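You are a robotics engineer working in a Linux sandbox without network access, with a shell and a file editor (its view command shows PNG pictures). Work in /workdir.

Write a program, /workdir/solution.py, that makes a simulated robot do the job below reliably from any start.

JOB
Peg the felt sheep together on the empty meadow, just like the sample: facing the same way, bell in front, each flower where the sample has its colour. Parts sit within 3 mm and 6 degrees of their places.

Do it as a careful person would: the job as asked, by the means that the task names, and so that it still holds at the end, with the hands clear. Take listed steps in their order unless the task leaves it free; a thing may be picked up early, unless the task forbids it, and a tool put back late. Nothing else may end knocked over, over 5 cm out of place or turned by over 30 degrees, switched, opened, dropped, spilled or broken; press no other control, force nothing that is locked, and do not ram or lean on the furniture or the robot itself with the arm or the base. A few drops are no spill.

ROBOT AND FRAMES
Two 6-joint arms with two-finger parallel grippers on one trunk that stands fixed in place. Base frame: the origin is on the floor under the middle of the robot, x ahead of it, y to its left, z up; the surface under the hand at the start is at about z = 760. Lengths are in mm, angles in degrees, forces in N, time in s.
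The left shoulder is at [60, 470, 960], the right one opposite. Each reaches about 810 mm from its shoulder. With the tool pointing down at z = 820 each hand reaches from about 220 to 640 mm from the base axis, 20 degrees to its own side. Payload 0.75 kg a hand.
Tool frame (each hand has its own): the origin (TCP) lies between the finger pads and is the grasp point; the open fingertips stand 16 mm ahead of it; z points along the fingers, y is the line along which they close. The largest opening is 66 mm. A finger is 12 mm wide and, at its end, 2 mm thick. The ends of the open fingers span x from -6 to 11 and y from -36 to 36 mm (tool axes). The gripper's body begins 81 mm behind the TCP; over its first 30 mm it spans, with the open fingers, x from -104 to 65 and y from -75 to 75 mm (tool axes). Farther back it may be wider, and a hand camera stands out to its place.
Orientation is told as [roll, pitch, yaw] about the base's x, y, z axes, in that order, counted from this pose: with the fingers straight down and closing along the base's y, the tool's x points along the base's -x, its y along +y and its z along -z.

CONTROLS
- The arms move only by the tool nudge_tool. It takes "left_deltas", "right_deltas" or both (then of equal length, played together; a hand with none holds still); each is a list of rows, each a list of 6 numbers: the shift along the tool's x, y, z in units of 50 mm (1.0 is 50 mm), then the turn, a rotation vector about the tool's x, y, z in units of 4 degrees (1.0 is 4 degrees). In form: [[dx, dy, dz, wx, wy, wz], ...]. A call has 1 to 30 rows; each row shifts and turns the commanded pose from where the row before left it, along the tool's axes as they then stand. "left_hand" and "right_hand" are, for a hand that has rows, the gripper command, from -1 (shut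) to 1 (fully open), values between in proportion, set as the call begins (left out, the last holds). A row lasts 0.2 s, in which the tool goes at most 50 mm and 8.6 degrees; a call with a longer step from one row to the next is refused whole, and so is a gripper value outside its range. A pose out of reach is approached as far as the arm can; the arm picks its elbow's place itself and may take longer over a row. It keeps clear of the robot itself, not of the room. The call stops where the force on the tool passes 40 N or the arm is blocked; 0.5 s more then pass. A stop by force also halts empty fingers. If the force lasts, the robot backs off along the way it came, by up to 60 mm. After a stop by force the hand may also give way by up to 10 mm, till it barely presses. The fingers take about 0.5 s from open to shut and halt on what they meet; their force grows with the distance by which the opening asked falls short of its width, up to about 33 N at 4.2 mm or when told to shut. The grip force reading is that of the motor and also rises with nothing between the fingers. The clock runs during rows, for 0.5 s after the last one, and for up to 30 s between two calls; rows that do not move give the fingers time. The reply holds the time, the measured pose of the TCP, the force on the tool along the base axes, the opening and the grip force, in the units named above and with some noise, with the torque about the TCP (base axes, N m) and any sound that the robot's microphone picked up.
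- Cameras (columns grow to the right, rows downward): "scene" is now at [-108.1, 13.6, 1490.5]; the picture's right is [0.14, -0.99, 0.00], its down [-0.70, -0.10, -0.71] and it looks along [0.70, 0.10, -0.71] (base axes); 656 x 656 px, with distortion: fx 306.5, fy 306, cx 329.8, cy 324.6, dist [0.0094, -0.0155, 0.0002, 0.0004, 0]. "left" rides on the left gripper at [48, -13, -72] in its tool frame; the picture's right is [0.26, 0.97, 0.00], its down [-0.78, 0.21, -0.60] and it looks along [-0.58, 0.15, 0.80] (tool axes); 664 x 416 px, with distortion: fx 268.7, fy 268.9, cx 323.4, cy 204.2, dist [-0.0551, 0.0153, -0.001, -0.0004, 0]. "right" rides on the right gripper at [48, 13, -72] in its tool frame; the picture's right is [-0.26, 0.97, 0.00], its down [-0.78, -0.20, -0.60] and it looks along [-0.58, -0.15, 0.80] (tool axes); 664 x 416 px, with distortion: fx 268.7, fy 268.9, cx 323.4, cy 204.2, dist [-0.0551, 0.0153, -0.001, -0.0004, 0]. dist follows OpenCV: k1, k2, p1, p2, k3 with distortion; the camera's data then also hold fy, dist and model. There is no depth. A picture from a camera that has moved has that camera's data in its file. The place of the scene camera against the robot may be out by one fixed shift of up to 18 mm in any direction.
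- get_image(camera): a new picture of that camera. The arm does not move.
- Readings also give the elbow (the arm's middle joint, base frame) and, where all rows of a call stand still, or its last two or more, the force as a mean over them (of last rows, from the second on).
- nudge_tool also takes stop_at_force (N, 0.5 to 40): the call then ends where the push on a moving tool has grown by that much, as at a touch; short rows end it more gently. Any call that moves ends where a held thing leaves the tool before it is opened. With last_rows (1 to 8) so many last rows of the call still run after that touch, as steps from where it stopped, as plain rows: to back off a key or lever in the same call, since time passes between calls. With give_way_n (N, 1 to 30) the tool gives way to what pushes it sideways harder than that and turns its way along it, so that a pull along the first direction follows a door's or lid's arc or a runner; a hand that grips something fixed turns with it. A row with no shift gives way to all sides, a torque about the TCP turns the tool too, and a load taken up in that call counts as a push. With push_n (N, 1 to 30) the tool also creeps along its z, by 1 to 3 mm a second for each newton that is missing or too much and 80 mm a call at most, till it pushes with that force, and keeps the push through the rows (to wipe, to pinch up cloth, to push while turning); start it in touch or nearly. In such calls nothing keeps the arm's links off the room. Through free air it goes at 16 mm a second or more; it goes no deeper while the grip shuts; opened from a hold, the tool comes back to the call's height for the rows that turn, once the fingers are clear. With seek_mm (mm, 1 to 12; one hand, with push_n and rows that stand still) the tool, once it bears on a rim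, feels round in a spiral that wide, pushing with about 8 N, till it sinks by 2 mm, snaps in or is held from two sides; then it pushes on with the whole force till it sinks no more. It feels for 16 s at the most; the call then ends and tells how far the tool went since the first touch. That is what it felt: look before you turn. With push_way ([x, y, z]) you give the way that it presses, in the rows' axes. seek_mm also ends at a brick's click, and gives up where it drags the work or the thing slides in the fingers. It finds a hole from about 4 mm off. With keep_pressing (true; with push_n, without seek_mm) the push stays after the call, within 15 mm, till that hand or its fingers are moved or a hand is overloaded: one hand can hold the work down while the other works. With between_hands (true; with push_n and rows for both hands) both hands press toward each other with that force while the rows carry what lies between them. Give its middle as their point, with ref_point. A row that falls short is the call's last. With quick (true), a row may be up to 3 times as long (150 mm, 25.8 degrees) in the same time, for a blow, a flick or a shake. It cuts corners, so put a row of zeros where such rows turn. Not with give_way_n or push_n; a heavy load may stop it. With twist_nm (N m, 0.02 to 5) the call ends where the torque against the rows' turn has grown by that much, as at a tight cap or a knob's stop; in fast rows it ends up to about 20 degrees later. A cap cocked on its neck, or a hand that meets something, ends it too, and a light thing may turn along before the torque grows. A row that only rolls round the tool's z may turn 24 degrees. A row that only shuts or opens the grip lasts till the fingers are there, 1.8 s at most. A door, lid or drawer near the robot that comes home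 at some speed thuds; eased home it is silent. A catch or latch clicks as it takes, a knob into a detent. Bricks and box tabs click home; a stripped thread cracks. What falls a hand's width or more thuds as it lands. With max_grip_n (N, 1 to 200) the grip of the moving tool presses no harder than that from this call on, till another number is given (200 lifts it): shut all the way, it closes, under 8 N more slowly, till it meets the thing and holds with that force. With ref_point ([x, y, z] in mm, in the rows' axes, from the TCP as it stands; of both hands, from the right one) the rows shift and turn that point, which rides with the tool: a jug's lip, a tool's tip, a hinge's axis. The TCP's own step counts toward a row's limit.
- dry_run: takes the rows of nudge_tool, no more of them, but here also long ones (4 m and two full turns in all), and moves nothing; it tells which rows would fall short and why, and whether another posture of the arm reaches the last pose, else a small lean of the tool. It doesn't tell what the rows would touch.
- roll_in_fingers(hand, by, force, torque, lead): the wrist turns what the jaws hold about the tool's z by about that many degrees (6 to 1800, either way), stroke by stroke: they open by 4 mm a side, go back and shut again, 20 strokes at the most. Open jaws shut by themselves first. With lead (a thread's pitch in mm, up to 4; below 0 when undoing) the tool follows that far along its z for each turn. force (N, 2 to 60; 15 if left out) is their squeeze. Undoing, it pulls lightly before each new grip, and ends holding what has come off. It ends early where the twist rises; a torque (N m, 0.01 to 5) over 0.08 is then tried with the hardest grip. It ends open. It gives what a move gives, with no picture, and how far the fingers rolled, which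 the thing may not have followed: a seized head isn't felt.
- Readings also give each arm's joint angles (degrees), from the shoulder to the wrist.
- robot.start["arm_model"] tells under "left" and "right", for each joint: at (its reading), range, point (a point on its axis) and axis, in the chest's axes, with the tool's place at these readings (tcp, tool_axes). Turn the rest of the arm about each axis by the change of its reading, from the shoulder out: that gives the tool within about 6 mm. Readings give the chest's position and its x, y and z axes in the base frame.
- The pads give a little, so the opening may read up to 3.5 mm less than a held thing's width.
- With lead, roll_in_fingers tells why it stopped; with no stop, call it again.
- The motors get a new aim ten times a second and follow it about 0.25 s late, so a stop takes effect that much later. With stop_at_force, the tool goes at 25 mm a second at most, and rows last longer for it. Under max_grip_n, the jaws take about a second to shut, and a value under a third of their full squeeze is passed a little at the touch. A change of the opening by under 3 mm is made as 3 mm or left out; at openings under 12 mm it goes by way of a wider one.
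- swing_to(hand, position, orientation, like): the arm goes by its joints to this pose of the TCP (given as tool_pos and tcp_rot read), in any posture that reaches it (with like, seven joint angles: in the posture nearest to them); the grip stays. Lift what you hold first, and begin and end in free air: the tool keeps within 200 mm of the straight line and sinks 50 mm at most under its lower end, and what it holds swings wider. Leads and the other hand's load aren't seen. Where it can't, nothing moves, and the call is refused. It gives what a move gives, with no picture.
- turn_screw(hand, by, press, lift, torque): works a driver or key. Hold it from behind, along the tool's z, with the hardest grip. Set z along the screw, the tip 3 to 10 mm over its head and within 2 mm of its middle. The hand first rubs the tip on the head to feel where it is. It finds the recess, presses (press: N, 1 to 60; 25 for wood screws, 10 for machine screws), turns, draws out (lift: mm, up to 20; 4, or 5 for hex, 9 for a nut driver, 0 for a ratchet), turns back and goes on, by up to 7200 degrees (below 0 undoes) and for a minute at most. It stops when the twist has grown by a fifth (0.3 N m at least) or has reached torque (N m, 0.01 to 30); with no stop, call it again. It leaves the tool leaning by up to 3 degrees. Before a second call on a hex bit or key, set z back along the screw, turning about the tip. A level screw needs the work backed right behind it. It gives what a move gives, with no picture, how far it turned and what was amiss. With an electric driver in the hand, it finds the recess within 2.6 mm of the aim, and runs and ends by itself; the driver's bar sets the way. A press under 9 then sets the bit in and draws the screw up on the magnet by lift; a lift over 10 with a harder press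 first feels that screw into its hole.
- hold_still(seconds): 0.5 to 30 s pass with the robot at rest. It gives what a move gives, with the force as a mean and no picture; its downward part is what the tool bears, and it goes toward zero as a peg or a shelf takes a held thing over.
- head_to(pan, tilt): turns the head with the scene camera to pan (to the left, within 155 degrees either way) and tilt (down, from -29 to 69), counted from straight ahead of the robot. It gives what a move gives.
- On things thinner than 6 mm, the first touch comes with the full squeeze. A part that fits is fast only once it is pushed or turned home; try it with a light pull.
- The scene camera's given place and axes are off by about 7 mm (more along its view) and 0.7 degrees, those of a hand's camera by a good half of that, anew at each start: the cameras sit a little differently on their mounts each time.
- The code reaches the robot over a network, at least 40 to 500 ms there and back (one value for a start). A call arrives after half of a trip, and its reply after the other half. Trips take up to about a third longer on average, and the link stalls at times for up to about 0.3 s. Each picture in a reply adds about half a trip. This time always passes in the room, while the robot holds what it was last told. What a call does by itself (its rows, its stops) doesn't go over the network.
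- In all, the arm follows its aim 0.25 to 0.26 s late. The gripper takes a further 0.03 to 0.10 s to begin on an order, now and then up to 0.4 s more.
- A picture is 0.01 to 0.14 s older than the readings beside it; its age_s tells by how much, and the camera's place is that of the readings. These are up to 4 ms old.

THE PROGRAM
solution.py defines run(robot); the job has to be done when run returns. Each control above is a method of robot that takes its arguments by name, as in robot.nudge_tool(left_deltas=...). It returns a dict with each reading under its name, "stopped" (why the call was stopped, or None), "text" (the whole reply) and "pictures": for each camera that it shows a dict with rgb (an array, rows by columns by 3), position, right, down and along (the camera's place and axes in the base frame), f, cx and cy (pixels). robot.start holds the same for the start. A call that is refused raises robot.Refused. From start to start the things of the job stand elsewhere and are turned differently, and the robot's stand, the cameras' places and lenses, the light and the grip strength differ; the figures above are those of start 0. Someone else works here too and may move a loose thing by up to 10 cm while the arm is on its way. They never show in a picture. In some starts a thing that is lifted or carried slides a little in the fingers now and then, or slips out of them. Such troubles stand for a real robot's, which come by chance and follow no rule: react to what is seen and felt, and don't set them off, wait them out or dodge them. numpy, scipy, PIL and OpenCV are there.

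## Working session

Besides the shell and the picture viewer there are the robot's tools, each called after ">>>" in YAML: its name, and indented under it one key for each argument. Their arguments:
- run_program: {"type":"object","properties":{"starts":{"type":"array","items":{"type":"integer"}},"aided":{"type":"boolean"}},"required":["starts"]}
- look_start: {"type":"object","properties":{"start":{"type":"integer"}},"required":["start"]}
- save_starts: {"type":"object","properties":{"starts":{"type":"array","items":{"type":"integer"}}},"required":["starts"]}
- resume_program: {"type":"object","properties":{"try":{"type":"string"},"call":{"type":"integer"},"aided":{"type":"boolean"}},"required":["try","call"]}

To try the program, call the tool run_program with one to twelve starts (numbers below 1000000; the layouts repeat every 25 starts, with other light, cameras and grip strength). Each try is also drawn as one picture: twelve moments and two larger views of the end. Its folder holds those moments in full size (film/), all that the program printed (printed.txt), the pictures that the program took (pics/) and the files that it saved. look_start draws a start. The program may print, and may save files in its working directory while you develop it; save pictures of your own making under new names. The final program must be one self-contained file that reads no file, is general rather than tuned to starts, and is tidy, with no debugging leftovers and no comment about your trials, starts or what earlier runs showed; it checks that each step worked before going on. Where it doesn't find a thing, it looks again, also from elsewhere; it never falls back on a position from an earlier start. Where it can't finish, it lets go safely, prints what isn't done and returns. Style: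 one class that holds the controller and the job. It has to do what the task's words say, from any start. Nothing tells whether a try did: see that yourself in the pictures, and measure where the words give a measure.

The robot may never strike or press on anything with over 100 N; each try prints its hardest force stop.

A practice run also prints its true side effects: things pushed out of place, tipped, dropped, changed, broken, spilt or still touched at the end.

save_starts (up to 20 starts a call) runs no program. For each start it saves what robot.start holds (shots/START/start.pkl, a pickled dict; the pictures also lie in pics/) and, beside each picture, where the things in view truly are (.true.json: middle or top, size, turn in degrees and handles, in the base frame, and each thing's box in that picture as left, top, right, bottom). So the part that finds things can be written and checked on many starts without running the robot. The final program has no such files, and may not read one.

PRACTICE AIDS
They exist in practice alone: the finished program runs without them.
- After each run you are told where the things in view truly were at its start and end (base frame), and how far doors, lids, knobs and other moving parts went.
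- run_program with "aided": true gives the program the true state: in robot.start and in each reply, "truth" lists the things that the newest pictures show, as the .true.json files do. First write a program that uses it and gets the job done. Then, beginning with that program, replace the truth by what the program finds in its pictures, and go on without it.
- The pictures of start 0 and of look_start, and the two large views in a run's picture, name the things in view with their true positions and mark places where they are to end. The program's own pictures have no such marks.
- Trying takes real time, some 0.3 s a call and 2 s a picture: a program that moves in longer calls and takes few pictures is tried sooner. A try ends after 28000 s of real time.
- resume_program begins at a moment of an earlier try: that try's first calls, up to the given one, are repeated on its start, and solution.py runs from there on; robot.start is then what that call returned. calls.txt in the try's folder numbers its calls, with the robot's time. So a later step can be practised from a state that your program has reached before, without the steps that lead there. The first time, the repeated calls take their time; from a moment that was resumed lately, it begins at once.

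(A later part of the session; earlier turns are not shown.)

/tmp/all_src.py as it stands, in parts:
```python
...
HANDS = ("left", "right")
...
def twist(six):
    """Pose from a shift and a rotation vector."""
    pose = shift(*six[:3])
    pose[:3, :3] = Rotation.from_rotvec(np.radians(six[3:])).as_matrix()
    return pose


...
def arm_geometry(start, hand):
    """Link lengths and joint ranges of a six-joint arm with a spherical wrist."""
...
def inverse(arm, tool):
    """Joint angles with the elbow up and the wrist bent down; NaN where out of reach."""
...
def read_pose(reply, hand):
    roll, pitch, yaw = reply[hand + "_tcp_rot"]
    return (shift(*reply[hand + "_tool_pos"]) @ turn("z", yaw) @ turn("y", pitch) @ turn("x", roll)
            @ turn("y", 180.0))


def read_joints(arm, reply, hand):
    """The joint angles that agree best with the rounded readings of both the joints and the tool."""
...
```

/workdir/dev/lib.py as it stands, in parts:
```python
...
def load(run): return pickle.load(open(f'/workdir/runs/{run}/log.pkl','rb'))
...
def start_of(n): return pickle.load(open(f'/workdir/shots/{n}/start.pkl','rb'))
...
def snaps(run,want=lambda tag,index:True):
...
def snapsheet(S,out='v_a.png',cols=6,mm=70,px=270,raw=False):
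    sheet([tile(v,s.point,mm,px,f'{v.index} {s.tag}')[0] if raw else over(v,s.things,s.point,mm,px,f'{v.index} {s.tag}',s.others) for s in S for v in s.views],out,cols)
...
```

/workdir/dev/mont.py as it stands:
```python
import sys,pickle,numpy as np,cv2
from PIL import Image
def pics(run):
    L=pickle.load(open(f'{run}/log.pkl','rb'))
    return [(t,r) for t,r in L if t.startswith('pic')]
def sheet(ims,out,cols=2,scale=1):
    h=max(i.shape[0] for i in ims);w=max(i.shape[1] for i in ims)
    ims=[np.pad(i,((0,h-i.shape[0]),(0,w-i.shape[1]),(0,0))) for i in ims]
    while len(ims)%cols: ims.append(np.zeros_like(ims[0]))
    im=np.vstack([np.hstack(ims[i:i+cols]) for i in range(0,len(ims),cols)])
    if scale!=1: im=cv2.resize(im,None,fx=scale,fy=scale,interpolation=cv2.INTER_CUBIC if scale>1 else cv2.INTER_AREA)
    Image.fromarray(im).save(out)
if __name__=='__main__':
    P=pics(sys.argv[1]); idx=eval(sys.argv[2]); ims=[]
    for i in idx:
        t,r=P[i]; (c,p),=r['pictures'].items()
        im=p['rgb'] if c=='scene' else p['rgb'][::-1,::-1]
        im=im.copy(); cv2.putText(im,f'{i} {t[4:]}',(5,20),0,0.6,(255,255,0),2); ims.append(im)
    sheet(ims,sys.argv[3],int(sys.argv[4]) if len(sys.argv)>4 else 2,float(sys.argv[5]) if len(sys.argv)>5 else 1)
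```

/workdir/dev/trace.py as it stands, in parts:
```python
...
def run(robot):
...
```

```bash
cd /workdir; cut -c1-140 runs/015_start2/notes.txt | head -130
```

```text
[t100 c33] STOCK ............... [] missing []
[t100 c33] SEAT yellow 0 try 1
[t100 c33]  pick yellow right lean 40/40 w 22.0 cost 1.3  [345. -11. 764.]
  spot r 0.54 m 0.78 n 87 [ 0.9 -0.6  2.4 -1.9 -1.7 -0.8]
  spot r 0.57 m 0.80 n 111 [-1.2  0.5  0.4 -0.1 -0.   1.2]
   edge [-0.3  0.5  0.1] dz -2.0 F [0.4, -0.3, -1.6]
[t141 c42]   grip 18.1 5.7 F [0.5, 1.5, 0.5] q [ 74.  49.  72. -49.  66. 114.]
  hold [ 0.4  0.7  1.3  0.4 -1.4 -0.5] 15.9
  onward 0.8 None
  view 1.2
[t166 c51]   meas m 0.72 n 151 seat [ 0.6  0.4  0.7  0.1 -0.2  0.2] hand [-0.9  0.1  1.3  1.1  2.7 -1. ] rel [  1.4  -2.9   7.5  -4.7  -2.2 
[t169 c54]   meas m 0.69 n 149 seat [-0.6  0.1  0.1  0.2 -0.1 -0.2] hand [-0.1  0.   0.4 -0.1  1.2 -0.4] rel [   2.6    0.2    0.2    3.2   
   edge [1.1 1.1 2.3] dz 0.0 F [0.5, 0.4, -0.6]
   edge [ 0.2 -0.1  1.8] dz -4.5 F [-2.9, -1.5, 0.1]
   edge [ 0.5  0.5 -0.4] dz 0.0 F [1.8, 2.1, -0.5]
   edge [ 0.   0.2 -0.3] dz -4.5 F [0.0, 0.6, -0.7]
[t178 c60]   meas m 0.73 n 133 seat [-0.6 -0.2  0.3 -0.1 -0.   0.3] hand [ 0.2  0.1 -0.2  0.2  0.2 -0.2] rel [  -0.4    0.2   -4.     2.5   
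   edge [ 0.1 -0.5  0.3] dz -8.8 F [-1.6, -2.0, -0.3]
[t189 c67]   meas m 0.96 n 120 seat [-0.1  0.2 -0.  -0.2 -0.3  0.2] rel [ -0.5   0.2   0.1   2.7   4.6 177.9]
[t189 c67] SEAT pink 1 try 1
[t189 c67]  pick pink right lean 30/30 w 22.0 cost 0.8  [375.  19. 764.]
  spot r 0.77 m 0.96 n 82 [-0.3 -1.9  2.8 -1.8 -1.5 -0.4]
  spot r 0.82 m 0.98 n 98 [-0.6  1.8  0.8  0.2 -0.2  0.1]
   edge [0.8 1.7 2.1] dz -2.0 F [0.7, 1.6, 0.3]
[t212 c76]   grip 17.9 4.8 F [1.5, 1.8, 1.2] q [ 69.  55.  54. -34.  69.  98.]
  hold [ 0.1  0.3  1.1  5.3  0.4 -2.2] 16.1
  onward 0.4 None
  view 0.8
[t229 c84]   meas m 0.85 n 160 seat [ 0.5  0.2  0.6 -0.5  0.2 -0.4] hand [-1.2 -0.   2.9 -1.4 -0.2  0.8] rel [  -1.4   -4.8    6.5   -0.6   
[t233 c87]   meas m 0.73 n 154 seat [-0.   0.8 -1.6  0.1 -0.1  0.3] hand [-0.1 -0.3  0.4  0.2  0.4  0.5] rel [  1.2   0.5   4.6  -0.8   0.3 
   edge [1.6 1.6 4.3] dz 0.0 F [-1.5, -1.0, 0.2]
   edge [-0.   0.6 -2.6] dz -4.5 F [2.9, 3.8, -0.8]
[t238 c91]   meas m 0.75 n 127 seat [ 0.4 -0.1  1.5 -0.2  0.1 -0.5] hand [ 0.1  0.1 -0.4  0.4 -0.8  0.2] rel [ -0.3  -0.7  -7.3   0.7   0.6 
   edge [ 0.2 -0.2  1.4] dz -6.1 F [-2.9, -2.3, 0.4]
[t249 c98]   meas m 0.90 n 131 seat [-0.9 -0.5 -0.1 -0.1 -0.2  0.3] rel [  0.1   0.6   0.8   1.3   0.6 179.5]
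[t249 c98] SEAT leg 2 try 1
[t249 c98]  pick leg right lean 30/30 w 11.0 cost 0.7  [431.  74. 764.]
  spot r 0.58 m 0.90 n 60 [-0.7 -0.3 -1.3  0.3  0.  -2.4]
  spot r 0.66 m 1.00 n 70 [ 2.2  0.3  2.5 -0.5  0.2 -0.1]
   edge [-0.1 -0.9 -2.4] dz -2.0 F [0.7, 1.1, -0.2]
[t273 c106]   grip 9.8 19.4 F [0.6, 1.6, -0.1] q [ 62.  61.  42. -24.  55.  54.]
  hold [ 0.  -0.3 -0.  -0.2  0.6  1.3] 9.8
  onward 0.4 None
  view 1.2
[t292 c115]   meas m 0.87 n 125 seat [ 0.9  0.5  0.5 -0.3 -0.8  0.4] hand [ 1.1  0.4 -1.6  0.2 -1.3 -0.6] rel [  1.7  -4.2   9.3   0.7   0.6
[t296 c118]   meas m 0.86 n 121 seat [-0.1 -0.2 -0.  -0.1  0.  -0.1] hand [-0.1  0.1  0.1  0.4  0.3 -0.8] rel [  1.6   1.5   4.2  -0.7  -0.8
   edge [-0.5 -0.6 -3. ] dz 0.0 F [-0.3, -0.7, 0.5]
   edge [0.6 0.5 2.4] dz -4.5 F [-0.5, -0.1, 0.2]
   edge [-1.   0.  -3.2] dz 0.0 F [0.9, 0.4, -0.6]
   edge [0.4 0.1 2.1] dz -4.5 F [-1.0, -0.7, -0.2]
   edge [-0.1  0.1 -0.7] dz 0.0 F [-2.5, -1.1, -1.1]
   edge [2.5 1.8 4.9] dz -4.5 F [-0.1, -0.1, 0.0]
   edge [-0.9  1.6 -0.8] dz 0.0 F [-0.5, -1.4, -1.0]
   edge [3.4 1.5 4.3] dz -4.5 F [3.0, 2.2, 0.4]
[t315 c129]   meas m 0.85 n 120 seat [ 1.3  0.3  0.4 -0.1 -0.1  0.2] hand [ 0.1 -0.  -0.1  0.2  0.1  0.3] rel [  0.1   0.7   3.1   0.2  -0.1
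   edge [1.  0.2 1.5] dz 0.0 F [-0.1, 0.5, 0.8]
   edge [-0.   0.1  2. ] dz -4.5 F [-2.3, -1.6, 0.0]
   edge [-0.4  0.2 -2.1] dz 0.0 F [-0.3, 0.2, -1.2]
   edge [-0.4 -0.7  0.7] dz -4.5 F [-2.9, -2.4, -0.5]
[t324 c135]   meas m 0.85 n 108 seat [ 0.2  0.3  0.  -0.2 -0.1 -0. ] hand [ 0.   0.1  0.1  0.2 -0.4 -0.1] rel [  0.9  -0.2  -2.9   0.1   0.1
   edge [0.8 0.3 2.7] dz -9.7 F [-1.0, 0.2, 0.0]
[t336 c142]   meas m 0.98 n 101 seat [ 0.5  0.5 -0.3  0.1  1.   1. ] rel [  0.1   0.2   0.5   0.    0.8 149.8]
[t336 c142] SEAT leg 3 try 1
[t336 c142]  pick leg right lean 30/30 w 11.0 cost 1.2  [459.  46. 763.]
TROUBLE the leg part is not where it should be
  spot r 0.29 m 0.61 n 20 [-1.4 -1.8  0.  -0.1 -0.1 -0.2]
the leg part is not where it should be; looking again
[t357 c146] LETGO {'left': (66.0, False), 'right': (65.3, False)}
[t426 c167] STOCK ###............ [('leg', 0.48), ('ear', 0.47)] missing []
[t426 c167] SEAT leg 3 try 2
[t426 c167]  pick leg right lean 30/30 w 11.0 cost 1.2  [458.  45. 763.]
TROUBLE the leg part is not where it should be
  spot r 0.30 m 0.52 n 21 [-0.4 -1.1 -0.  -0.9  0.5 -0. ]
the leg part is not where it should be; looking again
[t440 c170] LETGO {'left': (66.0, False), 'right': (65.3, False)}
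[t510 c192] STOCK ###............ [('ear', 0.47)] missing []
[t510 c192] SEAT leg 3 try 3
[t510 c192]  pick leg right lean 30/30 w 11.0 cost 1.4  [458.  45. 763.]
  spot r 0.38 m 0.75 n 21 [-1.2 -2.1 -0.  -1.3  0.5 -0.2]
  spot r 0.37 m 0.64 n 26 [ 0.9  0.1 -0.1 -0.3  0.1  0. ]
   edge [-0.7 -0.9 -9.5] dz -2.0 F [6.2, 5.7, -0.5]
[t536 c201]   grip 9.6 18.7 F [-1.5, -1.0, -1.0] q [ 46.  65.  33.  24.  68. 123.]
  hold [  0.5  -0.6  -0.5  -2.  -17.5  -1.6] 9.6
  onward 1.6 None
  view 1.7
[t572 c212]   meas m 0.71 n 56 seat [-1.  -0.8  3.6 -0.6 -0.6  0.4] hand [ 0.9 -0.  -0.7 -1.6 17.1 -1.2] rel [-7.8  9.6  3.  13.9  8.4 44.3]
[t578 c215]   meas m 0.88 n 75 seat [ 0.   0.7 -0.5  0.2  0.6  0.1] hand [ 1.3  1.4 -2.9 -3.1 -1.4 -2.1] rel [ 5.9  2.2  7.1  1.7 -4.2 45.3]
   edge [0.2 0.3 0.3] dz 0.0 F [0.5, 1.5, -0.1]
   edge [-0.3 -0.4  1.9] dz -4.5 F [-2.4, -2.6, -0.3]
   edge [ 0.2  0.5 -0.7] dz 0.0 F [1.5, 1.1, -1.6]
   edge [1.2 0.6 2.3] dz -4.5 F [1.5, 0.6, -0.3]
   edge [-1.3 -0.9 -3.5] dz 0.0 F [0.1, 0.0, -0.3]
   edge [ 0.6 -0.3  2.2] dz -4.5 F [-1.4, -1.9, -0.3]
   edge [ 0.8  0.7 -1.8] dz 0.0 F [1.8, 2.0, -0.3]
   edge [ 0.1 -0.2  1.9] dz -4.5 F [-2.1, -1.5, 0.4]
[t598 c226]   meas m 0.81 n 76 seat [ 1.5  0.6  0.7 -0.1 -0.1  0.1] hand [ 0.4  0.6 -1.1  0.2 -0.   0.4] rel [ 1.5  0.7  4.8 -0.3  0.5 44.5]
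   edge [-0.1  0.3  1.7] dz 0.0 F [1.4, 0.5, -0.5]
   edge [0.9 0.3 2.1] dz -4.5 F [1.6, 1.9, -0.2]
   edge [-0.4 -0.2  1.2] dz 0.0 F [1.1, 0.3, -0.5]
   edge [-0.1  0.4  3.2] dz -4.5 F [1.7, 0.7, 0.2]
   edge [-0.1  0.9 -2.1] dz 0.0 F [3.1, 2.4, -0.9]
   edge [ 0.4 -0.5  2.2] dz -4.5 F [-1.0, -0.8, -1.0]
   edge [0.6 0.4 1.7] dz 0.0 F [1.5, 1.8, -0.8]
   edge [-0.5 -0.5  2.3] dz -4.5 F [-3.7, -3.3, -0.3]
[t617 c237]   meas m 0.83 n 76 seat [-0.9 -0.1 -0.5 -0.1  0.2 -0.2] hand [-0.  -0.  -0.   0.7  0.   0.8] rel [ 0.6 -2.3  3.2 -0.6  0.6 44.7]
   edge [0.8 0.6 2.2] dz 0.0 F [1.8, 1.6, 0.2]
   edge [1.4 0.3 3.2] dz -4.5 F [0.8, 2.3, -0.2]
   edge [ 0.1 -1.3 -2.6] dz 0.0 F [-0.2, 0.0, 0.3]
   edge [ 0.  -0.1  2.7] dz -4.5 F [0.1, 0.0, 0.1]
   edge [-0.8 -1.  -1.9] dz 0.0 F [-2.3, -2.6, -1.2]
   edge [ 0.8 -0.3  2.6] dz -4.5 F [-0.9, -1.9, 0.7]
   edge [ 0.6  0.5 -0.5] dz 0.0 F [2.9, 3.2, -0.9]
   edge [0.9 0.4 2.6] dz -4.5 F [3.0, 3.3, -0.2]
[t636 c248]   meas m 0.83 n 77 seat [0.3 0.  0.2 0.1 0.  0.1] hand [ 0.2  0.2 -0.5  0.   0.1  0.2] rel [ 2.3  0.5  4.8 -0.1 -0.2 44.6]
   edge [0.6 0.4 1.9] dz 0.0 F [-2.0, -1.3, 0.2]
   edge [1.3 1.3 3.1] dz -4.5 F [-0.4, 1.2, -0.3]
   edge [-1.  -0.9 -2.5] dz 0.0 F [-2.0, -1.5, -0.8]
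   edge [1.3 1.2 2.8] dz -4.5 F [-0.1, 0.2, -0.5]
   edge [ 0.  -0.7 -0.9] dz 0.0 F [0.6, -0.2, -0.5]
   edge [1.2 0.6 3.2] dz -4.5 F [-1.9, 0.2, 0.7]
   edge [ 0.9  0.5 -0.7] dz 0.0 F [3.2, 3.1, -0.9]
   edge [0.  0.2 2.9] dz -4.5 F [-0.7, -1.7, -0.8]
TROUBLE the leg part does not go in
the leg part does not go in; looking again
[t653 c256] LETGO {'left': (66.0, False), 'right': (9.7, True)}
  hold [-0.  -0.  -0.2  0.  -1.3  0.4] 9.7
  onward 5.2 (array([430.,  74., 764.]), True)
  view 0.8
[t672 c263]   meas m 0.58 n 90 seat [-2.  -1.5  2.5 -0.9 -0.9 -1.3] hand [-0.5 -0.9  1.4  3.2  2.6  1.3] rel [-4.1  6.1  5.3  0.7  4.8  1.5]
[t676 c266]   meas m 0.59 n 93 seat [-0.   0.1  0.   0.2  0.   0.2] hand [-0.  -0.2  0.6  1.4  0.7  0.6] rel [-2.4  2.2  5.7  0.6  1.6  0. ]
```

```bash
cd /workdir; ls dev; grep -l "seek_mm" dev/* runs/*/calls.txt 2>/dev/null | head; grep -l "push_n\|give_way" dev/* runs/*/calls.txt 2>/dev/null | head; ls runs; ls runs/015_start5 runs/015_start5/film
```

```text
base0.py
crop.py
dry.py
e1.py
e2.py
e3.py
e4.py
e5.py
e6.py
e7.py
e8.py
f1.py
f2.pkl
f2.py
f3.py
f3_body.pkl
f3_collar.pkl
f3_ear.pkl
f3_flower.pkl
f3_head.pkl
f3_leg.pkl
f3_tuft.pkl
f4.py
f5.py
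f6.py
g1.py
g2.py
g3.py
j1.py
j2.py
j3.py
kin.py
lib.py
lib_head.txt
logger.py
mk.sh
mont.py
p1.py
p2.py
p3.py
p4.py
plot.py
pnp.pkl
q1.py
s1.py
t1.py
t10.py
t11.py
t2.py
t3.py
t4.py
t5.py
t6.py
t7.py
t8.py
t9.py
trace.py
vis0.py
dev/e5.py
002_start1
004_start5
005_start4
005_start5
006_start5
007_start5
008_start5
009_start5
010_start5
011_start5
012_start20
013_start0
013_start1
013_start10
013_start11
013_start2
013_start3
013_start4
013_start5
013_start6
013_start7
013_start8
013_start9
014_start0
014_start2
014_start5
014_start6
015_start0
015_start2
015_start5
015_start6
runs/015_start5:
calls.txt
extra.pkl
film
film.png
log.pkl
notes.txt
pics
printed.txt
solution.py
states.pkl

runs/015_start5/film:
00_0s.png
01_18s.png
02_60s.png
03_91s.png
04_155s.png
05_214s.png
06_275s.png
07_388s.png
08_488s.png
09_618s.png
10_851s.png
11_924s.png
```

```bash
cd /workdir; cat > /tmp/s1.py <<'E'
exec(open('dev/lib.py').read())
S=snaps('015_start5',lambda t,i:i<32)
print([(s.tag,s.views[0].index) for s in S])
snapsheet(S[:9],'v_a.png',cols=5,mm=60,px=330)
E
OMP_NUM_THREADS=1 python3 /tmp/s1.py
```

```text
[('spot orange', 13), ('spot orange', 14), ('hold orange', 15), ('meas orange', 16), ('meas orange', 18), ('meas orange', 20), ('meas orange', 22), ('meas orange', 24), ('hold orange', 26), ('meas orange', 27), ('meas orange', 29), ('meas orange', 31)]
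```

View /workdir/v_a.png

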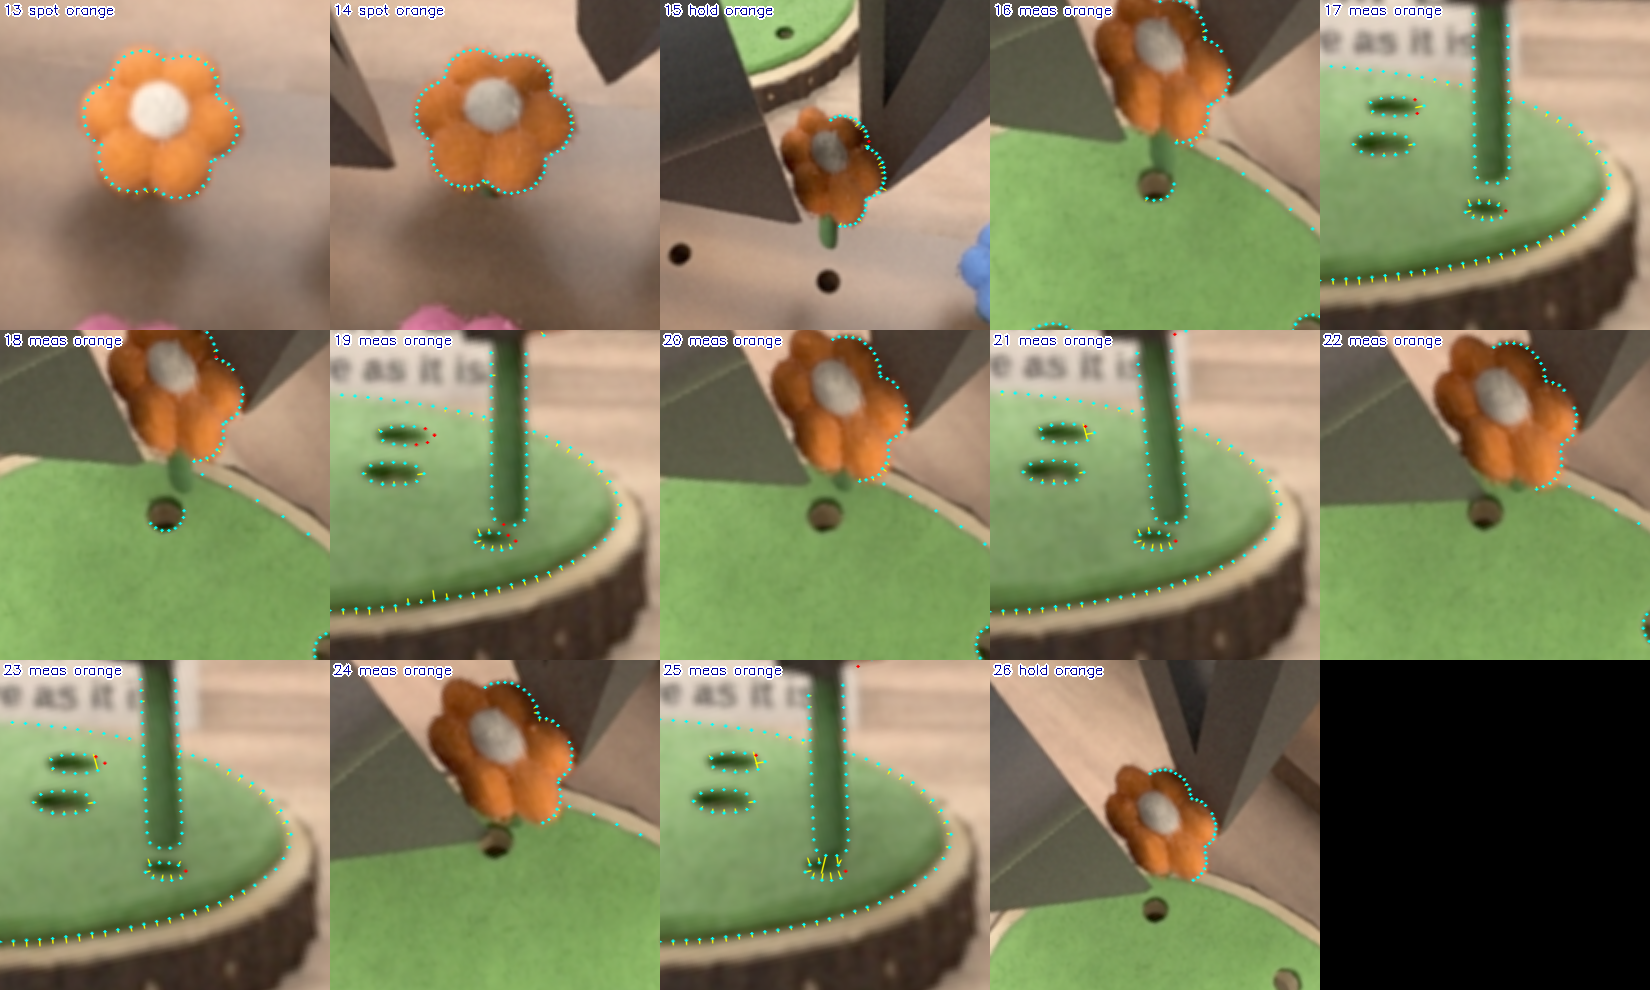

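```bash
cd /workdir; cat dev/e5.py | head -80; cat runs/009_start5/printed.txt | head -60 | cut -c1-220
```

```text
def run(robot):
    R=Logged(robot); b=SheepBuilder(R); cal5(b); h='right'; a=b.arms[h]
    def step(dq,n=1,pad=0,**kw):
        goal=forward(a,inverse(a,a.aim)+dq)[2]
        P=[blend(a.aim,goal,k/n) for k in range(n+1)]
        rows=[(untwist(inv(p)@q)/[50,50,50,4,4,4]).tolist() for p,q in zip(P,P[1:])]+[[0.]*6]*pad
        r=R.nudge_tool(right_deltas=rows,**kw); b.note(r); a.aim=goal
        R.extra.append((R.tag,inverse(a,a.aim),a.joints.copy(),r['t'],r['right_force']))
        return r
    try:
        for tag,s,n,pad,kw in(('plain',.12,1,0,{}),('pad',.12,1,3,{}),('fine',.12,5,0,{}),('tiny',.03,1,0,{}),('big',.4,1,0,{}),('quick',.12,1,0,dict(quick=True)),('stop',.12,1,0,dict(stop_at_force=39)),('give',.12,1,0,dict(give_way_n=30))):
            b.straight(h,shift(500,-60,930)@pointing(43,30),20) if R.extra else b.travel(h,shift(500,-60,930)@pointing(43,30))
            step(np.array([0,2.,0,0,0,0]),4); R.extra.pop()
            R.tag=tag
            for k in range(16): r=step(np.eye(6)[1]*s,n,pad,**kw)
            print(tag,r['text'][:200] if kw else '')
    finally: R.save()
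plain 
pad 
fine 
tiny 
big 
quick t: 112.8
left_tool_pos: [389.5, 148.2, 971.8]
left_tcp_rot: [0.7, 1.1, -0.2]
left_force: [0.1, 0.1, -1.1]
left_torque: [0.0, 0.01, -0.02]
left_gripper_width: 66.0
left_grip_force: 0.0
left_joint angle
stop t: 127.2
left_tool_pos: [389.5, 148.2, 971.8]
left_tcp_rot: [0.7, 1.1, -0.2]
left_force: [0.6, 0.3, 0.4]
left_torque: [0.02, -0.02, 0.02]
left_gripper_width: 66.0
left_grip_force: 0.1
left_joint angle
give t: 141.8
left_tool_pos: [389.5, 148.2, 971.8]
left_tcp_rot: [0.7, 1.1, -0.3]
left_force: [-0.3, 0.0, 0.0]
left_torque: [-0.02, 0.0, -0.01]
left_gripper_width: 66.0
left_grip_force: 0.1
left_joint angl
```

```bash
cd /workdir; cat > /tmp/s2.py <<'E'
exec(open('dev/lib.py').read())
E=pickle.load(open('runs/009_start5/extra.pkl','rb'))
for tag in ('plain','pad','fine','tiny','big','give'):
    X=[e for e in E if e[0]==tag]
    print(tag,'aim-q2',np.array([e[1][1]-e[2][1] for e in X]))
    print('   dq2',np.diff([e[2][1] for e in X]))
    print('   others drift',np.round(X[-1][2]-X[0][2],3))
E
OMP_NUM_THREADS=1 python3 /tmp/s2.py; cat dev/e4.py | head -40; cat dev/e6.py | head -40
```

```text
plain aim-q2 [ 0.27  0.32  0.21  0.27  0.35 -0.03  0.14  0.21  0.09  0.14  0.1   0.18  0.16  0.21  0.01  0.08]
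   dq2 [ 0.07  0.22  0.06  0.04  0.5  -0.05  0.05  0.24  0.07  0.16  0.04  0.14  0.07  0.32  0.06]
   others drift [-0.02  1.99 -0.57 -0.06  0.69  0.01]
pad aim-q2 [ 0.21  0.02  0.14  0.22  0.36  0.24  0.36  0.47  0.    0.08  0.07  0.17  0.25  0.37 -0.    0.11]
   dq2 [ 0.31  0.01  0.04 -0.02  0.24 -0.    0.01  0.59  0.04  0.13  0.02  0.04  0.    0.49  0.01]
   others drift [ 0.22  1.9   0.02 -0.1   0.48  0.08]
fine aim-q2 [ 0.17  0.2   0.23 -0.08 -0.14  0.02 -0.01  0.05  0.11 -0.15 -0.02 -0.03  0.06  0.01 -0.08 -0.08]
   dq2 [ 0.09  0.09  0.43  0.18 -0.04  0.15  0.06  0.06  0.37 -0.01  0.14  0.03  0.17  0.21  0.12]
   others drift [-0.17  2.06 -0.82 -0.34  0.25  0.13]
tiny aim-q2 [ 0.07  0.14 -0.11 -0.07 -0.03  0.   -0.03 -0.02 -0.19 -0.2  -0.21 -0.2  -0.28 -0.26 -0.23 -0.22]
   dq2 [-0.03  0.28 -0.01 -0.   -0.    0.06  0.02  0.2   0.04  0.04  0.01  0.11  0.01  0.01  0.01]
   others drift [ 0.09  0.74  0.25 -0.15  0.11  0.14]
big aim-q2 [ 0.2   0.01  0.15  0.05 -0.06 -0.22 -0.08 -0.21 -0.03 -0.08 -0.14 -0.04 -0.05  0.03 -0.1  -0.11]
   dq2 [0.58 0.26 0.5  0.51 0.56 0.26 0.53 0.22 0.45 0.46 0.3  0.41 0.31 0.54 0.4 ]
   others drift [-0.07  6.3  -0.01  0.13  0.04  0.17]
give aim-q2 [0.31 0.39 0.14 0.24 0.26 0.15 0.14 0.17 0.2  0.3  0.13 0.13 0.25 0.25 0.14 0.15]
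   dq2 [ 0.03  0.38  0.01  0.1   0.23  0.13  0.09  0.09  0.03  0.29  0.12 -0.01  0.12  0.23  0.11]
   others drift [ 0.14  1.95 -0.21 -0.25  0.44  0.04]

def boxes(truth):
    out=[place([piece(squared((-t['size'][2]/2,t['size'][0]/2,t['size'][1]/2),(t['size'][2]/2,t['size'][0]/2,t['size'][1]/2)),None)],shift(*t['centre'])@turn('z',t['yaw'])) for t in truth]
    out.append(place([piece(squared((0,75,60),(165,75,60)),None)],shift(660,-130,760)))
    out.append(place([piece(squared((0,25,45),(35,25,45)),None)],shift(525,-55,760)))
    return np.concatenate([cloud(o) for o in out])
def view_pose(b,h,target,az,el,dist,pts):
    best=None
    eye=np.array(target)+dist*np.array([np.cos(np.radians(az))*np.cos(np.radians(el)),np.sin(np.radians(az))*np.cos(np.radians(el)),np.sin(np.radians(el))])
    for roll in range(0,360,15):
        for a in(-18,-8,0,10,20,28):
            cam=shift(*eye)@turn('z',az)@turn('y',-90-el)@turn('z',roll)@turn('x',a)
            tool=cam@inv(b.arms[h].mount); s=b.strain(h,tool)
            if not np.isfinite(s) or lowest(gripper(66),tool)<775: continue
            ways=(np.array(target)+ring(18,count=8)-eye);ways/=norm(ways)[:,None]
            if any(np.isfinite(hit_depths(eye,ways,tool,p)).any() for p in gripper(66)[:4]): continue
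            c=s+abs(b.joints_for(h,tool)[5])/200+abs(a)/40+angle_between(tool[:3,2],np.array([0,0,-1]))/40
            if (best is None or c<best[0]) and tool[0,3]-200*tool[0,2]>230 and clearance(gripper(66),tool,pts)>12: best=(c,tool)
def run(robot):
    R=Logged(robot); b=SheepBuilder(R); cal5(b)
    T=robot.start['truth']; T=T['things'] if isinstance(T,dict) else T
    pts=boxes(T); C=lambda i:np.array(T[i]['centre'],float)
    try:
        b.park('left')
        for h,items in(('right',[('head',11,125),('collar',10,125),('body',9,160),('flower',7,125)]),('left',[('ear1',12,120),('ear2',13,120),('tuft',15,125),('leg',2,130)])):
            for name,i,dist in items:
                n=0
                for az,el in[(180,22),(225,35),(270,22),(135,35),(90,22),(315,45),(45,45),(0,60),(200,80)]:
                    for dd in(0,25,50):
                        p=view_pose(b,h,C(i),az,el,dist+dd,pts)
                        if p is not None: break
                    if p is None: continue
                    print(name,az,el,dist+dd,b.joints_for(h,p))
                    b.travel(h,p); R.tag=name; b.look(h)
            b.park(h)
        h='right';rng=np.random.default_rng(0)
        for base in(shift(412,-42,860)@pointing(50,10),shift(540,-30,880)@pointing(43,38)):
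            b.travel(h,base)
            for pace in(1.0,3.0,0.5):

def world(b,R,off=(-6,-2.5,0)):
    T=R.start['truth']; T=T['things'] if isinstance(T,dict) else T
    W={}
    for t in T:
        n=t['name'];kind=n.split()[0] if 'flower' in n else 'meadow' if 'meadow' in n else n.split()[-1]
        P=shift(*off)@shift(t['centre'][0],t['centre'][1],760 if kind=='ear' else t['foot_top_z'][0])@turn('z',t['yaw'])
        if kind=='ear': P=P@turn('z',-6.6)@shift(0,-15.5,0.6)@turn('x',-28.4)@turn('y',-12.6)
        th=place(MEADOW if kind=='meadow' else SHAPES[kind],P,(5,5,1,1,1,6) if kind!='ear' else (5,5,3,4,5,6),776 if kind=='leg' or kind in COLOURS else -np.inf);th.kind=kind
        W.setdefault(kind,[]).append(th);b.things.append(th)
    p=[l.pose[:3,3] for l in W['leg']];r=place(RACK,shift(*((p[0]+p[1])/2-[0,0,4]))@turn('z',T[1]['yaw']));r.kind='rack';b.things.append(r);W['rack']=[r]
    return W
def snap(R,tag,views,things,others,point): R.extra.append((tag,[dict(pose=v.pose.copy(),fingers=v.fingers,index=v.index) for v in views],[(t.kind,t.pose.copy(),t.floor) for t in things],[(t.kind,t.pose.copy(),t.floor) for t in others],np.array(point)))
def look(b,h):
    v=b.look(h);v.index=sum(t.startswith('pic') for t,_ in b.robot.log)-1;return v
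def others(b,*ex): return [t for t in b.things if t not in ex]
def force(b,h): return np.array(b.robot.last[h+'_force'])
def pick(b,h,part,g,width,squeeze=20):
    R=b.robot
    b.travel(h,shift(z=30)@part.pose@g@shift(z=-15),66)
    v=look(b,h);r=search(v,part,[part.pose],14,others(b,part))[0];part.pose=r.pose if r.score>0.03 else part.pose
    fit([v],[part],others(b,part));print('pick',part.kind,'match',round(part.match,2),part.count,part.moved);snap(R,'pick '+part.kind,[v],[part],others(b,part),carry(part.pose,part.pivot))
    tool=part.pose@g
    b.straight(h,shift(z=25)@tool,10,opening=min(66,width+14));b.straight(h,tool,5);b.trim(h,np.zeros(3),tool[:3,3],0.3)
    before=b.tool_at(h);print('  at',difference(before,tool),force(b,h))
    b.grip(h,0,max_grip_n=squeeze);print('  width',b.arms[h].opening,R.last[h+'_grip_force'],difference(b.tool_at(h),before),force(b,h))
    part.in_hand=inv(before)@part.pose;part.in_hand=shift(y=-carry(part.in_hand,g[:3,3])[1])@part.in_hand;b.arms[h].holds=part;part.floor=-np.inf
    b.straight(h,shift(z=30)@b.tool_at(h),4,free=False);print('  lifted',b.arms[h].opening,force(b,h))
def measure(b,h,part,base,seat,depth,tag,move):
    o=OTHER[h];R=b.robot
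    mouth=carry(base.pose@seat,[0,0,depth]);tip=part.pose[:3,3]
    if move:
        side=b.tool_at(h)[:3,1]
        sights=np.r_[mouth+ring(7,z=1,count=6),tip+ring(7,z=4,count=6),[tip+[0,0,12]]]
        p,c=b.viewpoint(o,sights,140,lambda d:2*(1-np.abs(d@side))+3*np.abs(d[:,2]-.45),[part,base]);b.travel(o,p,66);print('  observer',round(c,2),p[:3,3],b.arms[o].joints)
    views=[look(b,h),look(b,o)]
    part.doubt=np.array([1.5,1.5,1.5,3,3,3.]);base.doubt=np.array([4,4,3,1,1,2.])
    fit(views,[base],others(b,base),searches=(10,5),view_doubt=np.array([3,3,3,.4,.4,.4]))
    fit(views,[base,part],others(b,base,part),searches=(6,3,2),view_doubt=np.array([1.5,1.5,1.5,.3,.3,.3]))
    part.in_hand=inv(b.tool_at(h))@part.pose
```

```bash
cd /workdir; cat > dev/k1.py <<'E'
exec(open('dev/lib.py').read())
def track(run):
    n=int(run.split('start')[1]);st=start_of(n);L=load(run)
    arms={h:arm_geometry(st,h) for h in HANDS};aim={h:read_pose(st,h) for h in HANDS};q={h:read_joints(arms[h],st,h) for h in HANDS}
    out=[]
    for c,(t,r) in enumerate(L):
        if t!='nudge_tool': continue
        for h in HANDS:
            rows=r['args'].get(h+'_deltas');new=read_joints(arms[h],r,h)
            A=[aim[h]]
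            for row in rows or []: A.append(A[-1]@twist(np.array(row)*[50,50,50,4,4,4]))
            aim[h]=read_pose(r,h) if r['stopped'] and rows else A[-1]
            out.append(Record(c=c+1,h=h,rows=len(rows or []),A=inverse(arms[h],np.array(A)),q0=q[h],q1=new,F=np.array(r[h+'_force']),T=np.array(r[h+'_torque']),t=r['t'],grip=h+'_hand' in r['args'],arm=arms[h]));q[h]=new
    return out
if __name__=='__main__':
    X=track(sys.argv[1])
    for x in X:
        if int(sys.argv[2])<=x.c<=int(sys.argv[3]) and x.h==sys.argv[4]:
            print(x.c,x.rows,'G' if x.grip else ' ','dq',x.q1-x.q0,'aim-q',x.A[-1]-x.q1,'push-q',x.A[max(-2,-len(x.A))]-x.q1)
E
OMP_NUM_THREADS=1 python3 dev/k1.py 015_start5 40 93 right
```

```text
40 6   dq [ 0.    0.56 -0.   -0.28 -0.38 -0.08] aim-q [-0.08 -0.51  0.39  0.39 -0.4  -0.08] push-q [-0.08  0.29  0.39  0.27 -0.52 -0.08]
41 3 G dq [-0.01 -0.02  0.02  0.08 -0.08 -0.01] aim-q [-0.06 -0.49  0.37  0.31 -0.31 -0.06] push-q [-0.06 -0.49  0.37  0.31 -0.31 -0.06]
42 8   dq [-0.03 -1.81 -0.62  0.01  2.3  -0.2 ] aim-q [-0.04 -0.33  0.49  0.23 -0.47 -0.  ] push-q [-0.04 -1.13  0.09  0.35 -0.35 -0.15]
43 7   dq [-0.   -1.99 -0.63 -0.13  2.27 -0.01] aim-q [-0.07 -0.27  0.26  0.37 -0.07 -0.19] push-q [-0.07 -1.07 -0.14  0.49  0.05 -0.34]
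45 22   dq [ -7.14  11.86 -21.45   2.54  11.52 112.8 ] aim-q [-0.05 -0.76  0.63 -0.1  -0.41  0.09] push-q [-0.42  0.04  0.23  0.02 -0.29  0.24]
46 7   dq [-0.    1.17  1.1  -0.13 -2.39  0.19] aim-q [-0.04 -0.79  0.62 -0.16 -0.38  0.02] push-q [ 0.33  0.01  1.02 -0.28 -0.5   0.17]
47 0   dq [-0.03 -0.05 -0.01  0.03  0.01 -0.07] aim-q [-0.01 -0.74  0.63 -0.19 -0.39  0.08] push-q [-0.01 -0.74  0.63 -0.19 -0.39  0.08]
48 0   dq [-0.02 -0.01 -0.03 -0.01 -0.05 -0.  ] aim-q [ 0.01 -0.73  0.67 -0.18 -0.34  0.09] push-q [ 0.01 -0.73  0.67 -0.18 -0.34  0.09]
51 7   dq [-0.63  0.39 -0.39  1.71  1.01  0.78] aim-q [ 0.01 -0.43  0.09 -0.02 -0.43  0.11] push-q [-0.36  0.37 -0.31  0.1  -0.31  0.26]
54 5   dq [ 0.01  0.17 -0.07  0.18 -0.86  0.01] aim-q [-0.01 -0.49  0.26  0.07 -0.19  0.02] push-q [-0.01  0.31  0.26  0.19 -0.31  0.02]
55 7   dq [-0.04  0.6  -0.37  0.12 -0.05  0.  ] aim-q [ 0.03 -0.38  0.62 -0.03 -0.47  0.03] push-q [ 0.03  0.42  0.62  0.09 -0.59  0.03]
56 5   dq [-0.02 -0.29 -0.13  0.17  0.84 -0.02] aim-q [ 0.02 -0.52  0.38 -0.13 -0.42  0.05] push-q [ 0.02 -1.32  0.38 -0.01 -0.3   0.05]
57 7   dq [ 0.01  0.43 -0.1   0.   -0.42  0.  ] aim-q [ 0.   -0.25  0.45 -0.12 -0.34  0.03] push-q [ 0.    0.55  0.45  0.   -0.46  0.03]
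58 5   dq [ 0.02 -0.26 -0.02 -0.08  0.51  0.01] aim-q [-0.   -0.56  0.37 -0.08 -0.28  0.02] push-q [-0.   -1.36  0.37 -0.2  -0.16  0.02]
59 7   dq [ 0.04  0.32 -0.07 -0.02 -0.19  0.01] aim-q [-0.04 -0.26  0.44 -0.09 -0.51  0.02] push-q [-0.04  0.54  0.44  0.03 -0.63  0.02]
60 5   dq [-0.01 -0.46  0.01 -0.49  0.09  0.28] aim-q [ 0.01 -0.39  0.36  0.16 -0.18 -0.25] push-q [ 0.01 -1.19  0.36  0.04 -0.06 -0.25]
61 7   dq [ 0.02  0.58 -0.15  0.39 -0.02  0.01] aim-q [-0.01 -0.27  0.51 -0.13 -0.58 -0.06] push-q [-0.01  0.53  0.51 -0.01 -0.7  -0.06]
62 6   dq [-0.29 -0.29 -0.45  0.82  0.83 -0.59] aim-q [-0.02 -0.46  0.3  -0.2   0.09  0.09] push-q [-0.39 -1.26 -0.1  -0.08  0.21 -0.06]
65 5   dq [-0.    0.52  0.    0.6  -0.71  0.  ] aim-q [-0.01 -0.74  0.31 -0.08 -0.22 -0.02] push-q [-0.01  0.06  0.31  0.04 -0.34 -0.02]
66 7   dq [-0.    0.15 -0.14  0.08 -0.11 -0.01] aim-q [-0.01 -0.39  0.45 -0.15 -0.57 -0.01] push-q [-0.01  0.41  0.45 -0.03 -0.69 -0.01]
67 5   dq [-0.   -0.52 -0.07  0.02  0.4   0.1 ] aim-q [-0.01 -0.41  0.38 -0.08 -0.17 -0.11] push-q [-0.01 -1.21  0.38 -0.08 -0.05 -0.11]
68 7   dq [-0.02  0.52 -0.08 -0.02 -0.05 -0.  ] aim-q [ 0.01 -0.18  0.45 -0.04 -0.5  -0.04] push-q [ 0.01  0.62  0.45  0.08 -0.62 -0.04]
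69 5   dq [ 0.02 -0.29  0.04 -0.09  0.41 -0.01] aim-q [-0.03 -0.47  0.33 -0.09 -0.21 -0.04] push-q [-0.03 -1.27  0.33 -0.21 -0.09 -0.04]
70 7   dq [ 0.03  0.56 -0.29  0.01 -0.29  0.  ] aim-q [-0.06 -0.4   0.63 -0.15 -0.43 -0.05] push-q [-0.06  0.4   0.63 -0.03 -0.55 -0.05]
71 5   dq [ 0.04 -0.3  -0.05 -0.4   0.54  0.  ] aim-q [-0.06 -0.57  0.39 -0.04 -0.27 -0.04] push-q [-0.06 -1.37  0.39 -0.16 -0.15 -0.04]
72 7   dq [-0.02  0.36 -0.15 -0.1  -0.23  0.  ] aim-q [-0.04 -0.33  0.53 -0.   -0.47 -0.05] push-q [-0.04  0.47  0.53  0.12 -0.59 -0.05]
73 10   dq [-1.52 -3.53  5.48  4.31 -5.7  -4.  ] aim-q [-0.25 -0.58  0.71  0.07 -0.49 -0.26] push-q [-0.62 -1.38  1.11  0.19 -0.61 -0.41]
76 5   dq [-0.02  0.36  0.06 -0.22 -0.57 -0.11] aim-q [-0.16 -0.55  0.52 -0.23 -0.48 -0.07] push-q [-0.16  0.25  0.52 -0.35 -0.6  -0.07]
77 7   dq [-0.01  0.36  0.01  0.02 -0.68  0.01] aim-q [-0.15 -0.3   0.52 -0.24 -0.35 -0.15] push-q [-0.15  0.5   0.52 -0.12 -0.47 -0.15]
78 5   dq [ 0.   -0.8   0.11  0.08  0.41  0.  ] aim-q [-0.16 -0.13  0.41 -0.02 -0.42 -0.14] push-q [-0.16 -0.93  0.41  0.1  -0.3  -0.14]
79 7   dq [-0.06  0.76 -0.    0.21 -0.72 -0.03] aim-q [-0.1  -0.1   0.44 -0.17 -0.3  -0.12] push-q [-0.1   0.7   0.44 -0.05 -0.42 -0.12]
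80 5   dq [-0.01 -0.37  0.    0.21  0.72  0.  ] aim-q [-0.16 -0.35  0.44  0.02 -0.44 -0.15] push-q [-0.16 -1.15  0.44  0.14 -0.32 -0.15]
81 7   dq [ 0.    0.39 -0.05  0.22 -0.43 -0.09] aim-q [-0.16 -0.1   0.49 -0.12 -0.48 -0.05] push-q [-0.16  0.7   0.49 -0.   -0.6  -0.05]
82 5   dq [ 0.02 -0.38  0.04 -0.3   0.63  0.  ] aim-q [-0.17 -0.33  0.39  0.24 -0.33 -0.15] push-q [-0.17 -1.13  0.39  0.12 -0.21 -0.15]
83 7   dq [-0.05  0.49 -0.22  0.38 -0.31  0.  ] aim-q [-0.12 -0.2   0.62 -0.06 -0.5  -0.15] push-q [-0.12  0.6   0.62  0.06 -0.62 -0.15]
84 7   dq [-0.68 -1.7   2.48  1.33 -2.21 -1.88] aim-q [-0.08 -0.51  0.38 -0.14 -0.16 -0.09] push-q [-0.45 -1.31  0.78 -0.02 -0.28 -0.24]
87 5   dq [-0.02  0.21  0.01  0.66  0.3  -0.02] aim-q [-0.08 -0.45  0.37 -0.01 -0.49 -0.1 ] push-q [-0.08  0.35  0.37  0.11 -0.37 -0.1 ]
88 7   dq [ 0.01  0.31  0.05  0.4  -0.76 -0.11] aim-q [-0.09 -0.13  0.32 -0.3  -0.26 -0.01] push-q [-0.09  0.67  0.32 -0.18 -0.38 -0.01]
89 5   dq [ 0.02 -0.45  0.01 -0.79  0.35  0.01] aim-q [-0.1  -0.37  0.36  0.11 -0.09 -0.13] push-q [-0.1  -1.17  0.36 -0.01  0.03 -0.13]
90 7   dq [-0.02  0.47 -0.07  0.41 -0.1  -0.08] aim-q [-0.08 -0.17  0.43 -0.26 -0.39 -0.04] push-q [-0.08  0.63  0.43 -0.14 -0.51 -0.04]
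91 5   dq [ 0.01 -0.55  0.03 -0.59  0.24 -0.1 ] aim-q [-0.11 -0.25  0.33  0.02 -0.18 -0.03] push-q [-0.11 -1.05  0.33 -0.1  -0.06 -0.03]
92 7   dq [-0.03  0.5  -0.05  0.09 -0.34 -0.01] aim-q [-0.08 -0.04  0.39 -0.06 -0.31 -0.09] push-q [-0.08  0.76  0.39  0.06 -0.43 -0.09]
93 5   dq [ 0.01 -0.52  0.04 -0.31  0.14  0.09] aim-q [-0.12 -0.14  0.3   0.15 -0.18 -0.18] push-q [-0.12 -0.94  0.3   0.03 -0.06 -0.18]
```

```bash
cd /workdir; cat > /tmp/s3.py <<'E'
import sys;sys.argv=['x'];__name__='m'
exec(open('dev/k1.py').read())
for run in ('015_start0','015_start2','015_start6'):
    X=track(run)
    for h in HANDS:
        M=[x for x in X if x.h==h and x.rows and not x.grip]
        E=np.array([x.A[-1]-x.q1 for x in M])
        n=len(E)//4
        print(run,h,len(E),[E[k*n:(k+1)*n].mean(0).round(2) for k in range(4)],'sd',np.diff(E,axis=0).std(0)/1.41)
        G=np.array([x.q1-x.q0 for x in X if x.h==h and x.grip]);Z=np.array([x.q1-x.q0 for x in X if x.h==h and not x.rows])
        print('   grip rows sd',G.std(0),'idle sd',Z.std(0), 'idle max',np.abs(Z).max(0))
E
OMP_NUM_THREADS=1 python3 /tmp/s3.py; python3 - <<'E'
import pickle
L=pickle.load(open('/workdir/runs/015_start5/log.pkl','rb'))
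print(L[54][1]['text']);print(L[54][1]['args'])
E
```

```text
015_start0 left 196 [array([ 0.08, -0.52,  0.55, -0.48, -0.44,  0.22]), array([ 0.16, -1.01,  1.35, -0.44, -0.98,  0.31]), array([ 0.25, -1.19,  2.08, -0.32, -1.52,  0.27]), array([ 0.25, -1.35,  1.97, -0.46, -1.45,  0.36])] sd [0.23 0.7  0.96 0.26 0.56 0.59]
   grip rows sd [0.01 0.1  0.17 0.15 0.37 0.05] idle sd [0.02 0.03 0.03 0.03 0.04 0.03] idle max [0.1  0.26 0.13 0.26 0.36 0.18]
015_start0 right 330 [array([ 0.08, -1.01,  1.08,  0.06, -0.78,  0.14]), array([ 0.09, -0.79,  0.58, -0.05, -0.57,  0.51]), array([ 0.22, -0.79,  0.63, -0.31, -0.44,  0.74]), array([ 0.49, -0.86,  0.8 , -0.68, -0.42,  1.05])] sd [0.22 0.43 0.62 0.4  0.46 0.47]
   grip rows sd [0.01 0.04 0.26 0.18 0.37 0.07] idle sd [0.02 0.04 0.06 0.04 0.06 0.03] idle max [0.1  0.21 0.44 0.2  0.37 0.11]
015_start2 left 102 [array([ 0.13, -0.76,  0.73, -0.33, -0.45,  0.17]), array([ 0.01, -0.83,  0.62, -0.76, -0.35,  0.5 ]), array([-0.08, -0.92,  0.75, -1.54, -0.26,  1.34]), array([ 0.06, -0.68,  0.62, -0.24, -0.47,  0.09])] sd [0.17 0.54 0.73 0.36 0.47 0.5 ]
   grip rows sd [0.02 0.02 0.07 0.4  0.07 0.18] idle sd [0.01 0.02 0.03 0.03 0.03 0.02] idle max [0.07 0.2  0.38 0.26 0.27 0.21]
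015_start2 right 223 [array([-0.04, -0.88,  0.65, -0.05, -0.65,  0.11]), array([-0.11, -0.82,  0.4 , -0.01, -0.3 , -0.1 ]), array([-0.2 , -0.95,  0.63,  0.08, -0.62, -0.05]), array([-0.13, -0.56,  0.03, -0.01, -0.05,  0.15])] sd [0.16 0.37 0.35 0.24 0.29 0.26]
   grip rows sd [0.04 0.04 0.18 0.17 0.35 0.17] idle sd [0.03 0.03 0.04 0.03 0.04 0.04] idle max [0.22 0.09 0.18 0.14 0.19 0.18]
015_start6 left 272 [array([-0.04, -0.99,  0.94, -0.78, -0.7 ,  0.5 ]), array([ 0.05, -1.11,  1.31, -0.72, -0.75,  0.52]), array([-0.6 , -0.6 ,  2.22, -0.87, -0.68,  1.03]), array([-0.01, -3.45,  2.55, -0.59,  2.39,  1.3 ])] sd [1.66 2.03 2.69 1.95 3.39 8.9 ]
   grip rows sd [0.02 0.08 0.25 0.26 0.28 0.16] idle sd [0.02 0.03 0.05 0.03 0.05 0.03] idle max [0.1  0.15 0.5  0.2  0.57 0.11]
015_start6 right 216 [array([-0.19, -0.43,  0.38,  0.22, -0.51, -0.24]), array([-0.2 , -0.97,  1.05,  0.02, -0.83,  0.04]), array([-0.21, -0.98,  1.25,  0.1 , -0.9 , -0.31]), array([-0.36, -0.34,  0.6 ,  0.02, -0.55, -0.25])] sd [0.16 0.52 0.67 0.25 0.41 0.27]
   grip rows sd [0.02 0.03 0.19 0.19 0.24 0.12] idle sd [0.01 0.03 0.06 0.03 0.05 0.02] idle max [0.07 0.19 0.72 0.21 0.48 0.1 ]
t: 167.6
left_tool_pos: [254.5, -87.7, 864.3]
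left_tcp_rot: [0.9, -54.6, -4.4]
left_force: [-1.0, 1.0, 0.3]
left_torque: [0.0, 0.01, -0.01]
left_gripper_width: 66.0
left_grip_force: 0.0
left_joint angles: [86.6, 52.0, 0.0, 61.0, -58.5, 71.7, 105.0]
left_elbow: [75.9, 197.0, 1097.9]
right_tool_pos: [382.1, -79.5, 827.3]
right_tcp_rot: [0.8, 0.9, -91.4]
right_force: [-0.8, -0.1, 0.6]
right_torque: [-0.03, 0.04, -0.01]
right_gripper_width: 15.6
right_grip_force: 3.7
right_joint angles: [50.5, 38.2, 0.0, 78.0, -0.1, 62.6, 141.9]
right_elbow: [208.0, -291.0, 1158.7]
right joints allow a turn about the tool's z of: [30.0, -310.0]
chest position: [-0.1, -0.0, 960.1]
chest axes: [[1.0, 0.0, 0.0], [0.0, 1.0, 0.0], [0.0, 0.0, 1.0]]
head pan, tilt: [0.1, 44.9]
{'right_deltas': [[-0.042700881391085375, -0.04432567041392872, 0.17129716086150665, 0.1984232878577299, -0.20768061337819038, 0.015158886068470807], [0.013388691582796071, 0.01018258934308392, 0.04007267467550719, -0.026425975937089813, 0.03509851807897828, 0.0004277476579250938], [0.00011458035357250651, -0.00029149407002137195, 0.05012627485369421, 0.012813287623224217, -0.014640255298312728, 0.0005589550074355247], [0.0, -1.1368683772161603e-15, 0.0, -6.698638517702771e-17, 4.479395385045502e-17, 2.768903115609056e-17], [1.4210854715202004e-16, -1.1368683772161603e-15, 0.0, -4.213973650874528e-17, 1.9947305182172583e-17, 2.7721180541650923e-17], [1.4210854715202004e-16, -1.1368683772161603e-15, 0.0, -4.213973650874528e-17, 1.9947305182172583e-17, 2.7721180541650923e-17], [0.02040982591411378, 0.025374425528154915, -0.140224840014223, -0.12574911635715236, 0.11744990456822256, -0.013880532069008715]]}
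```

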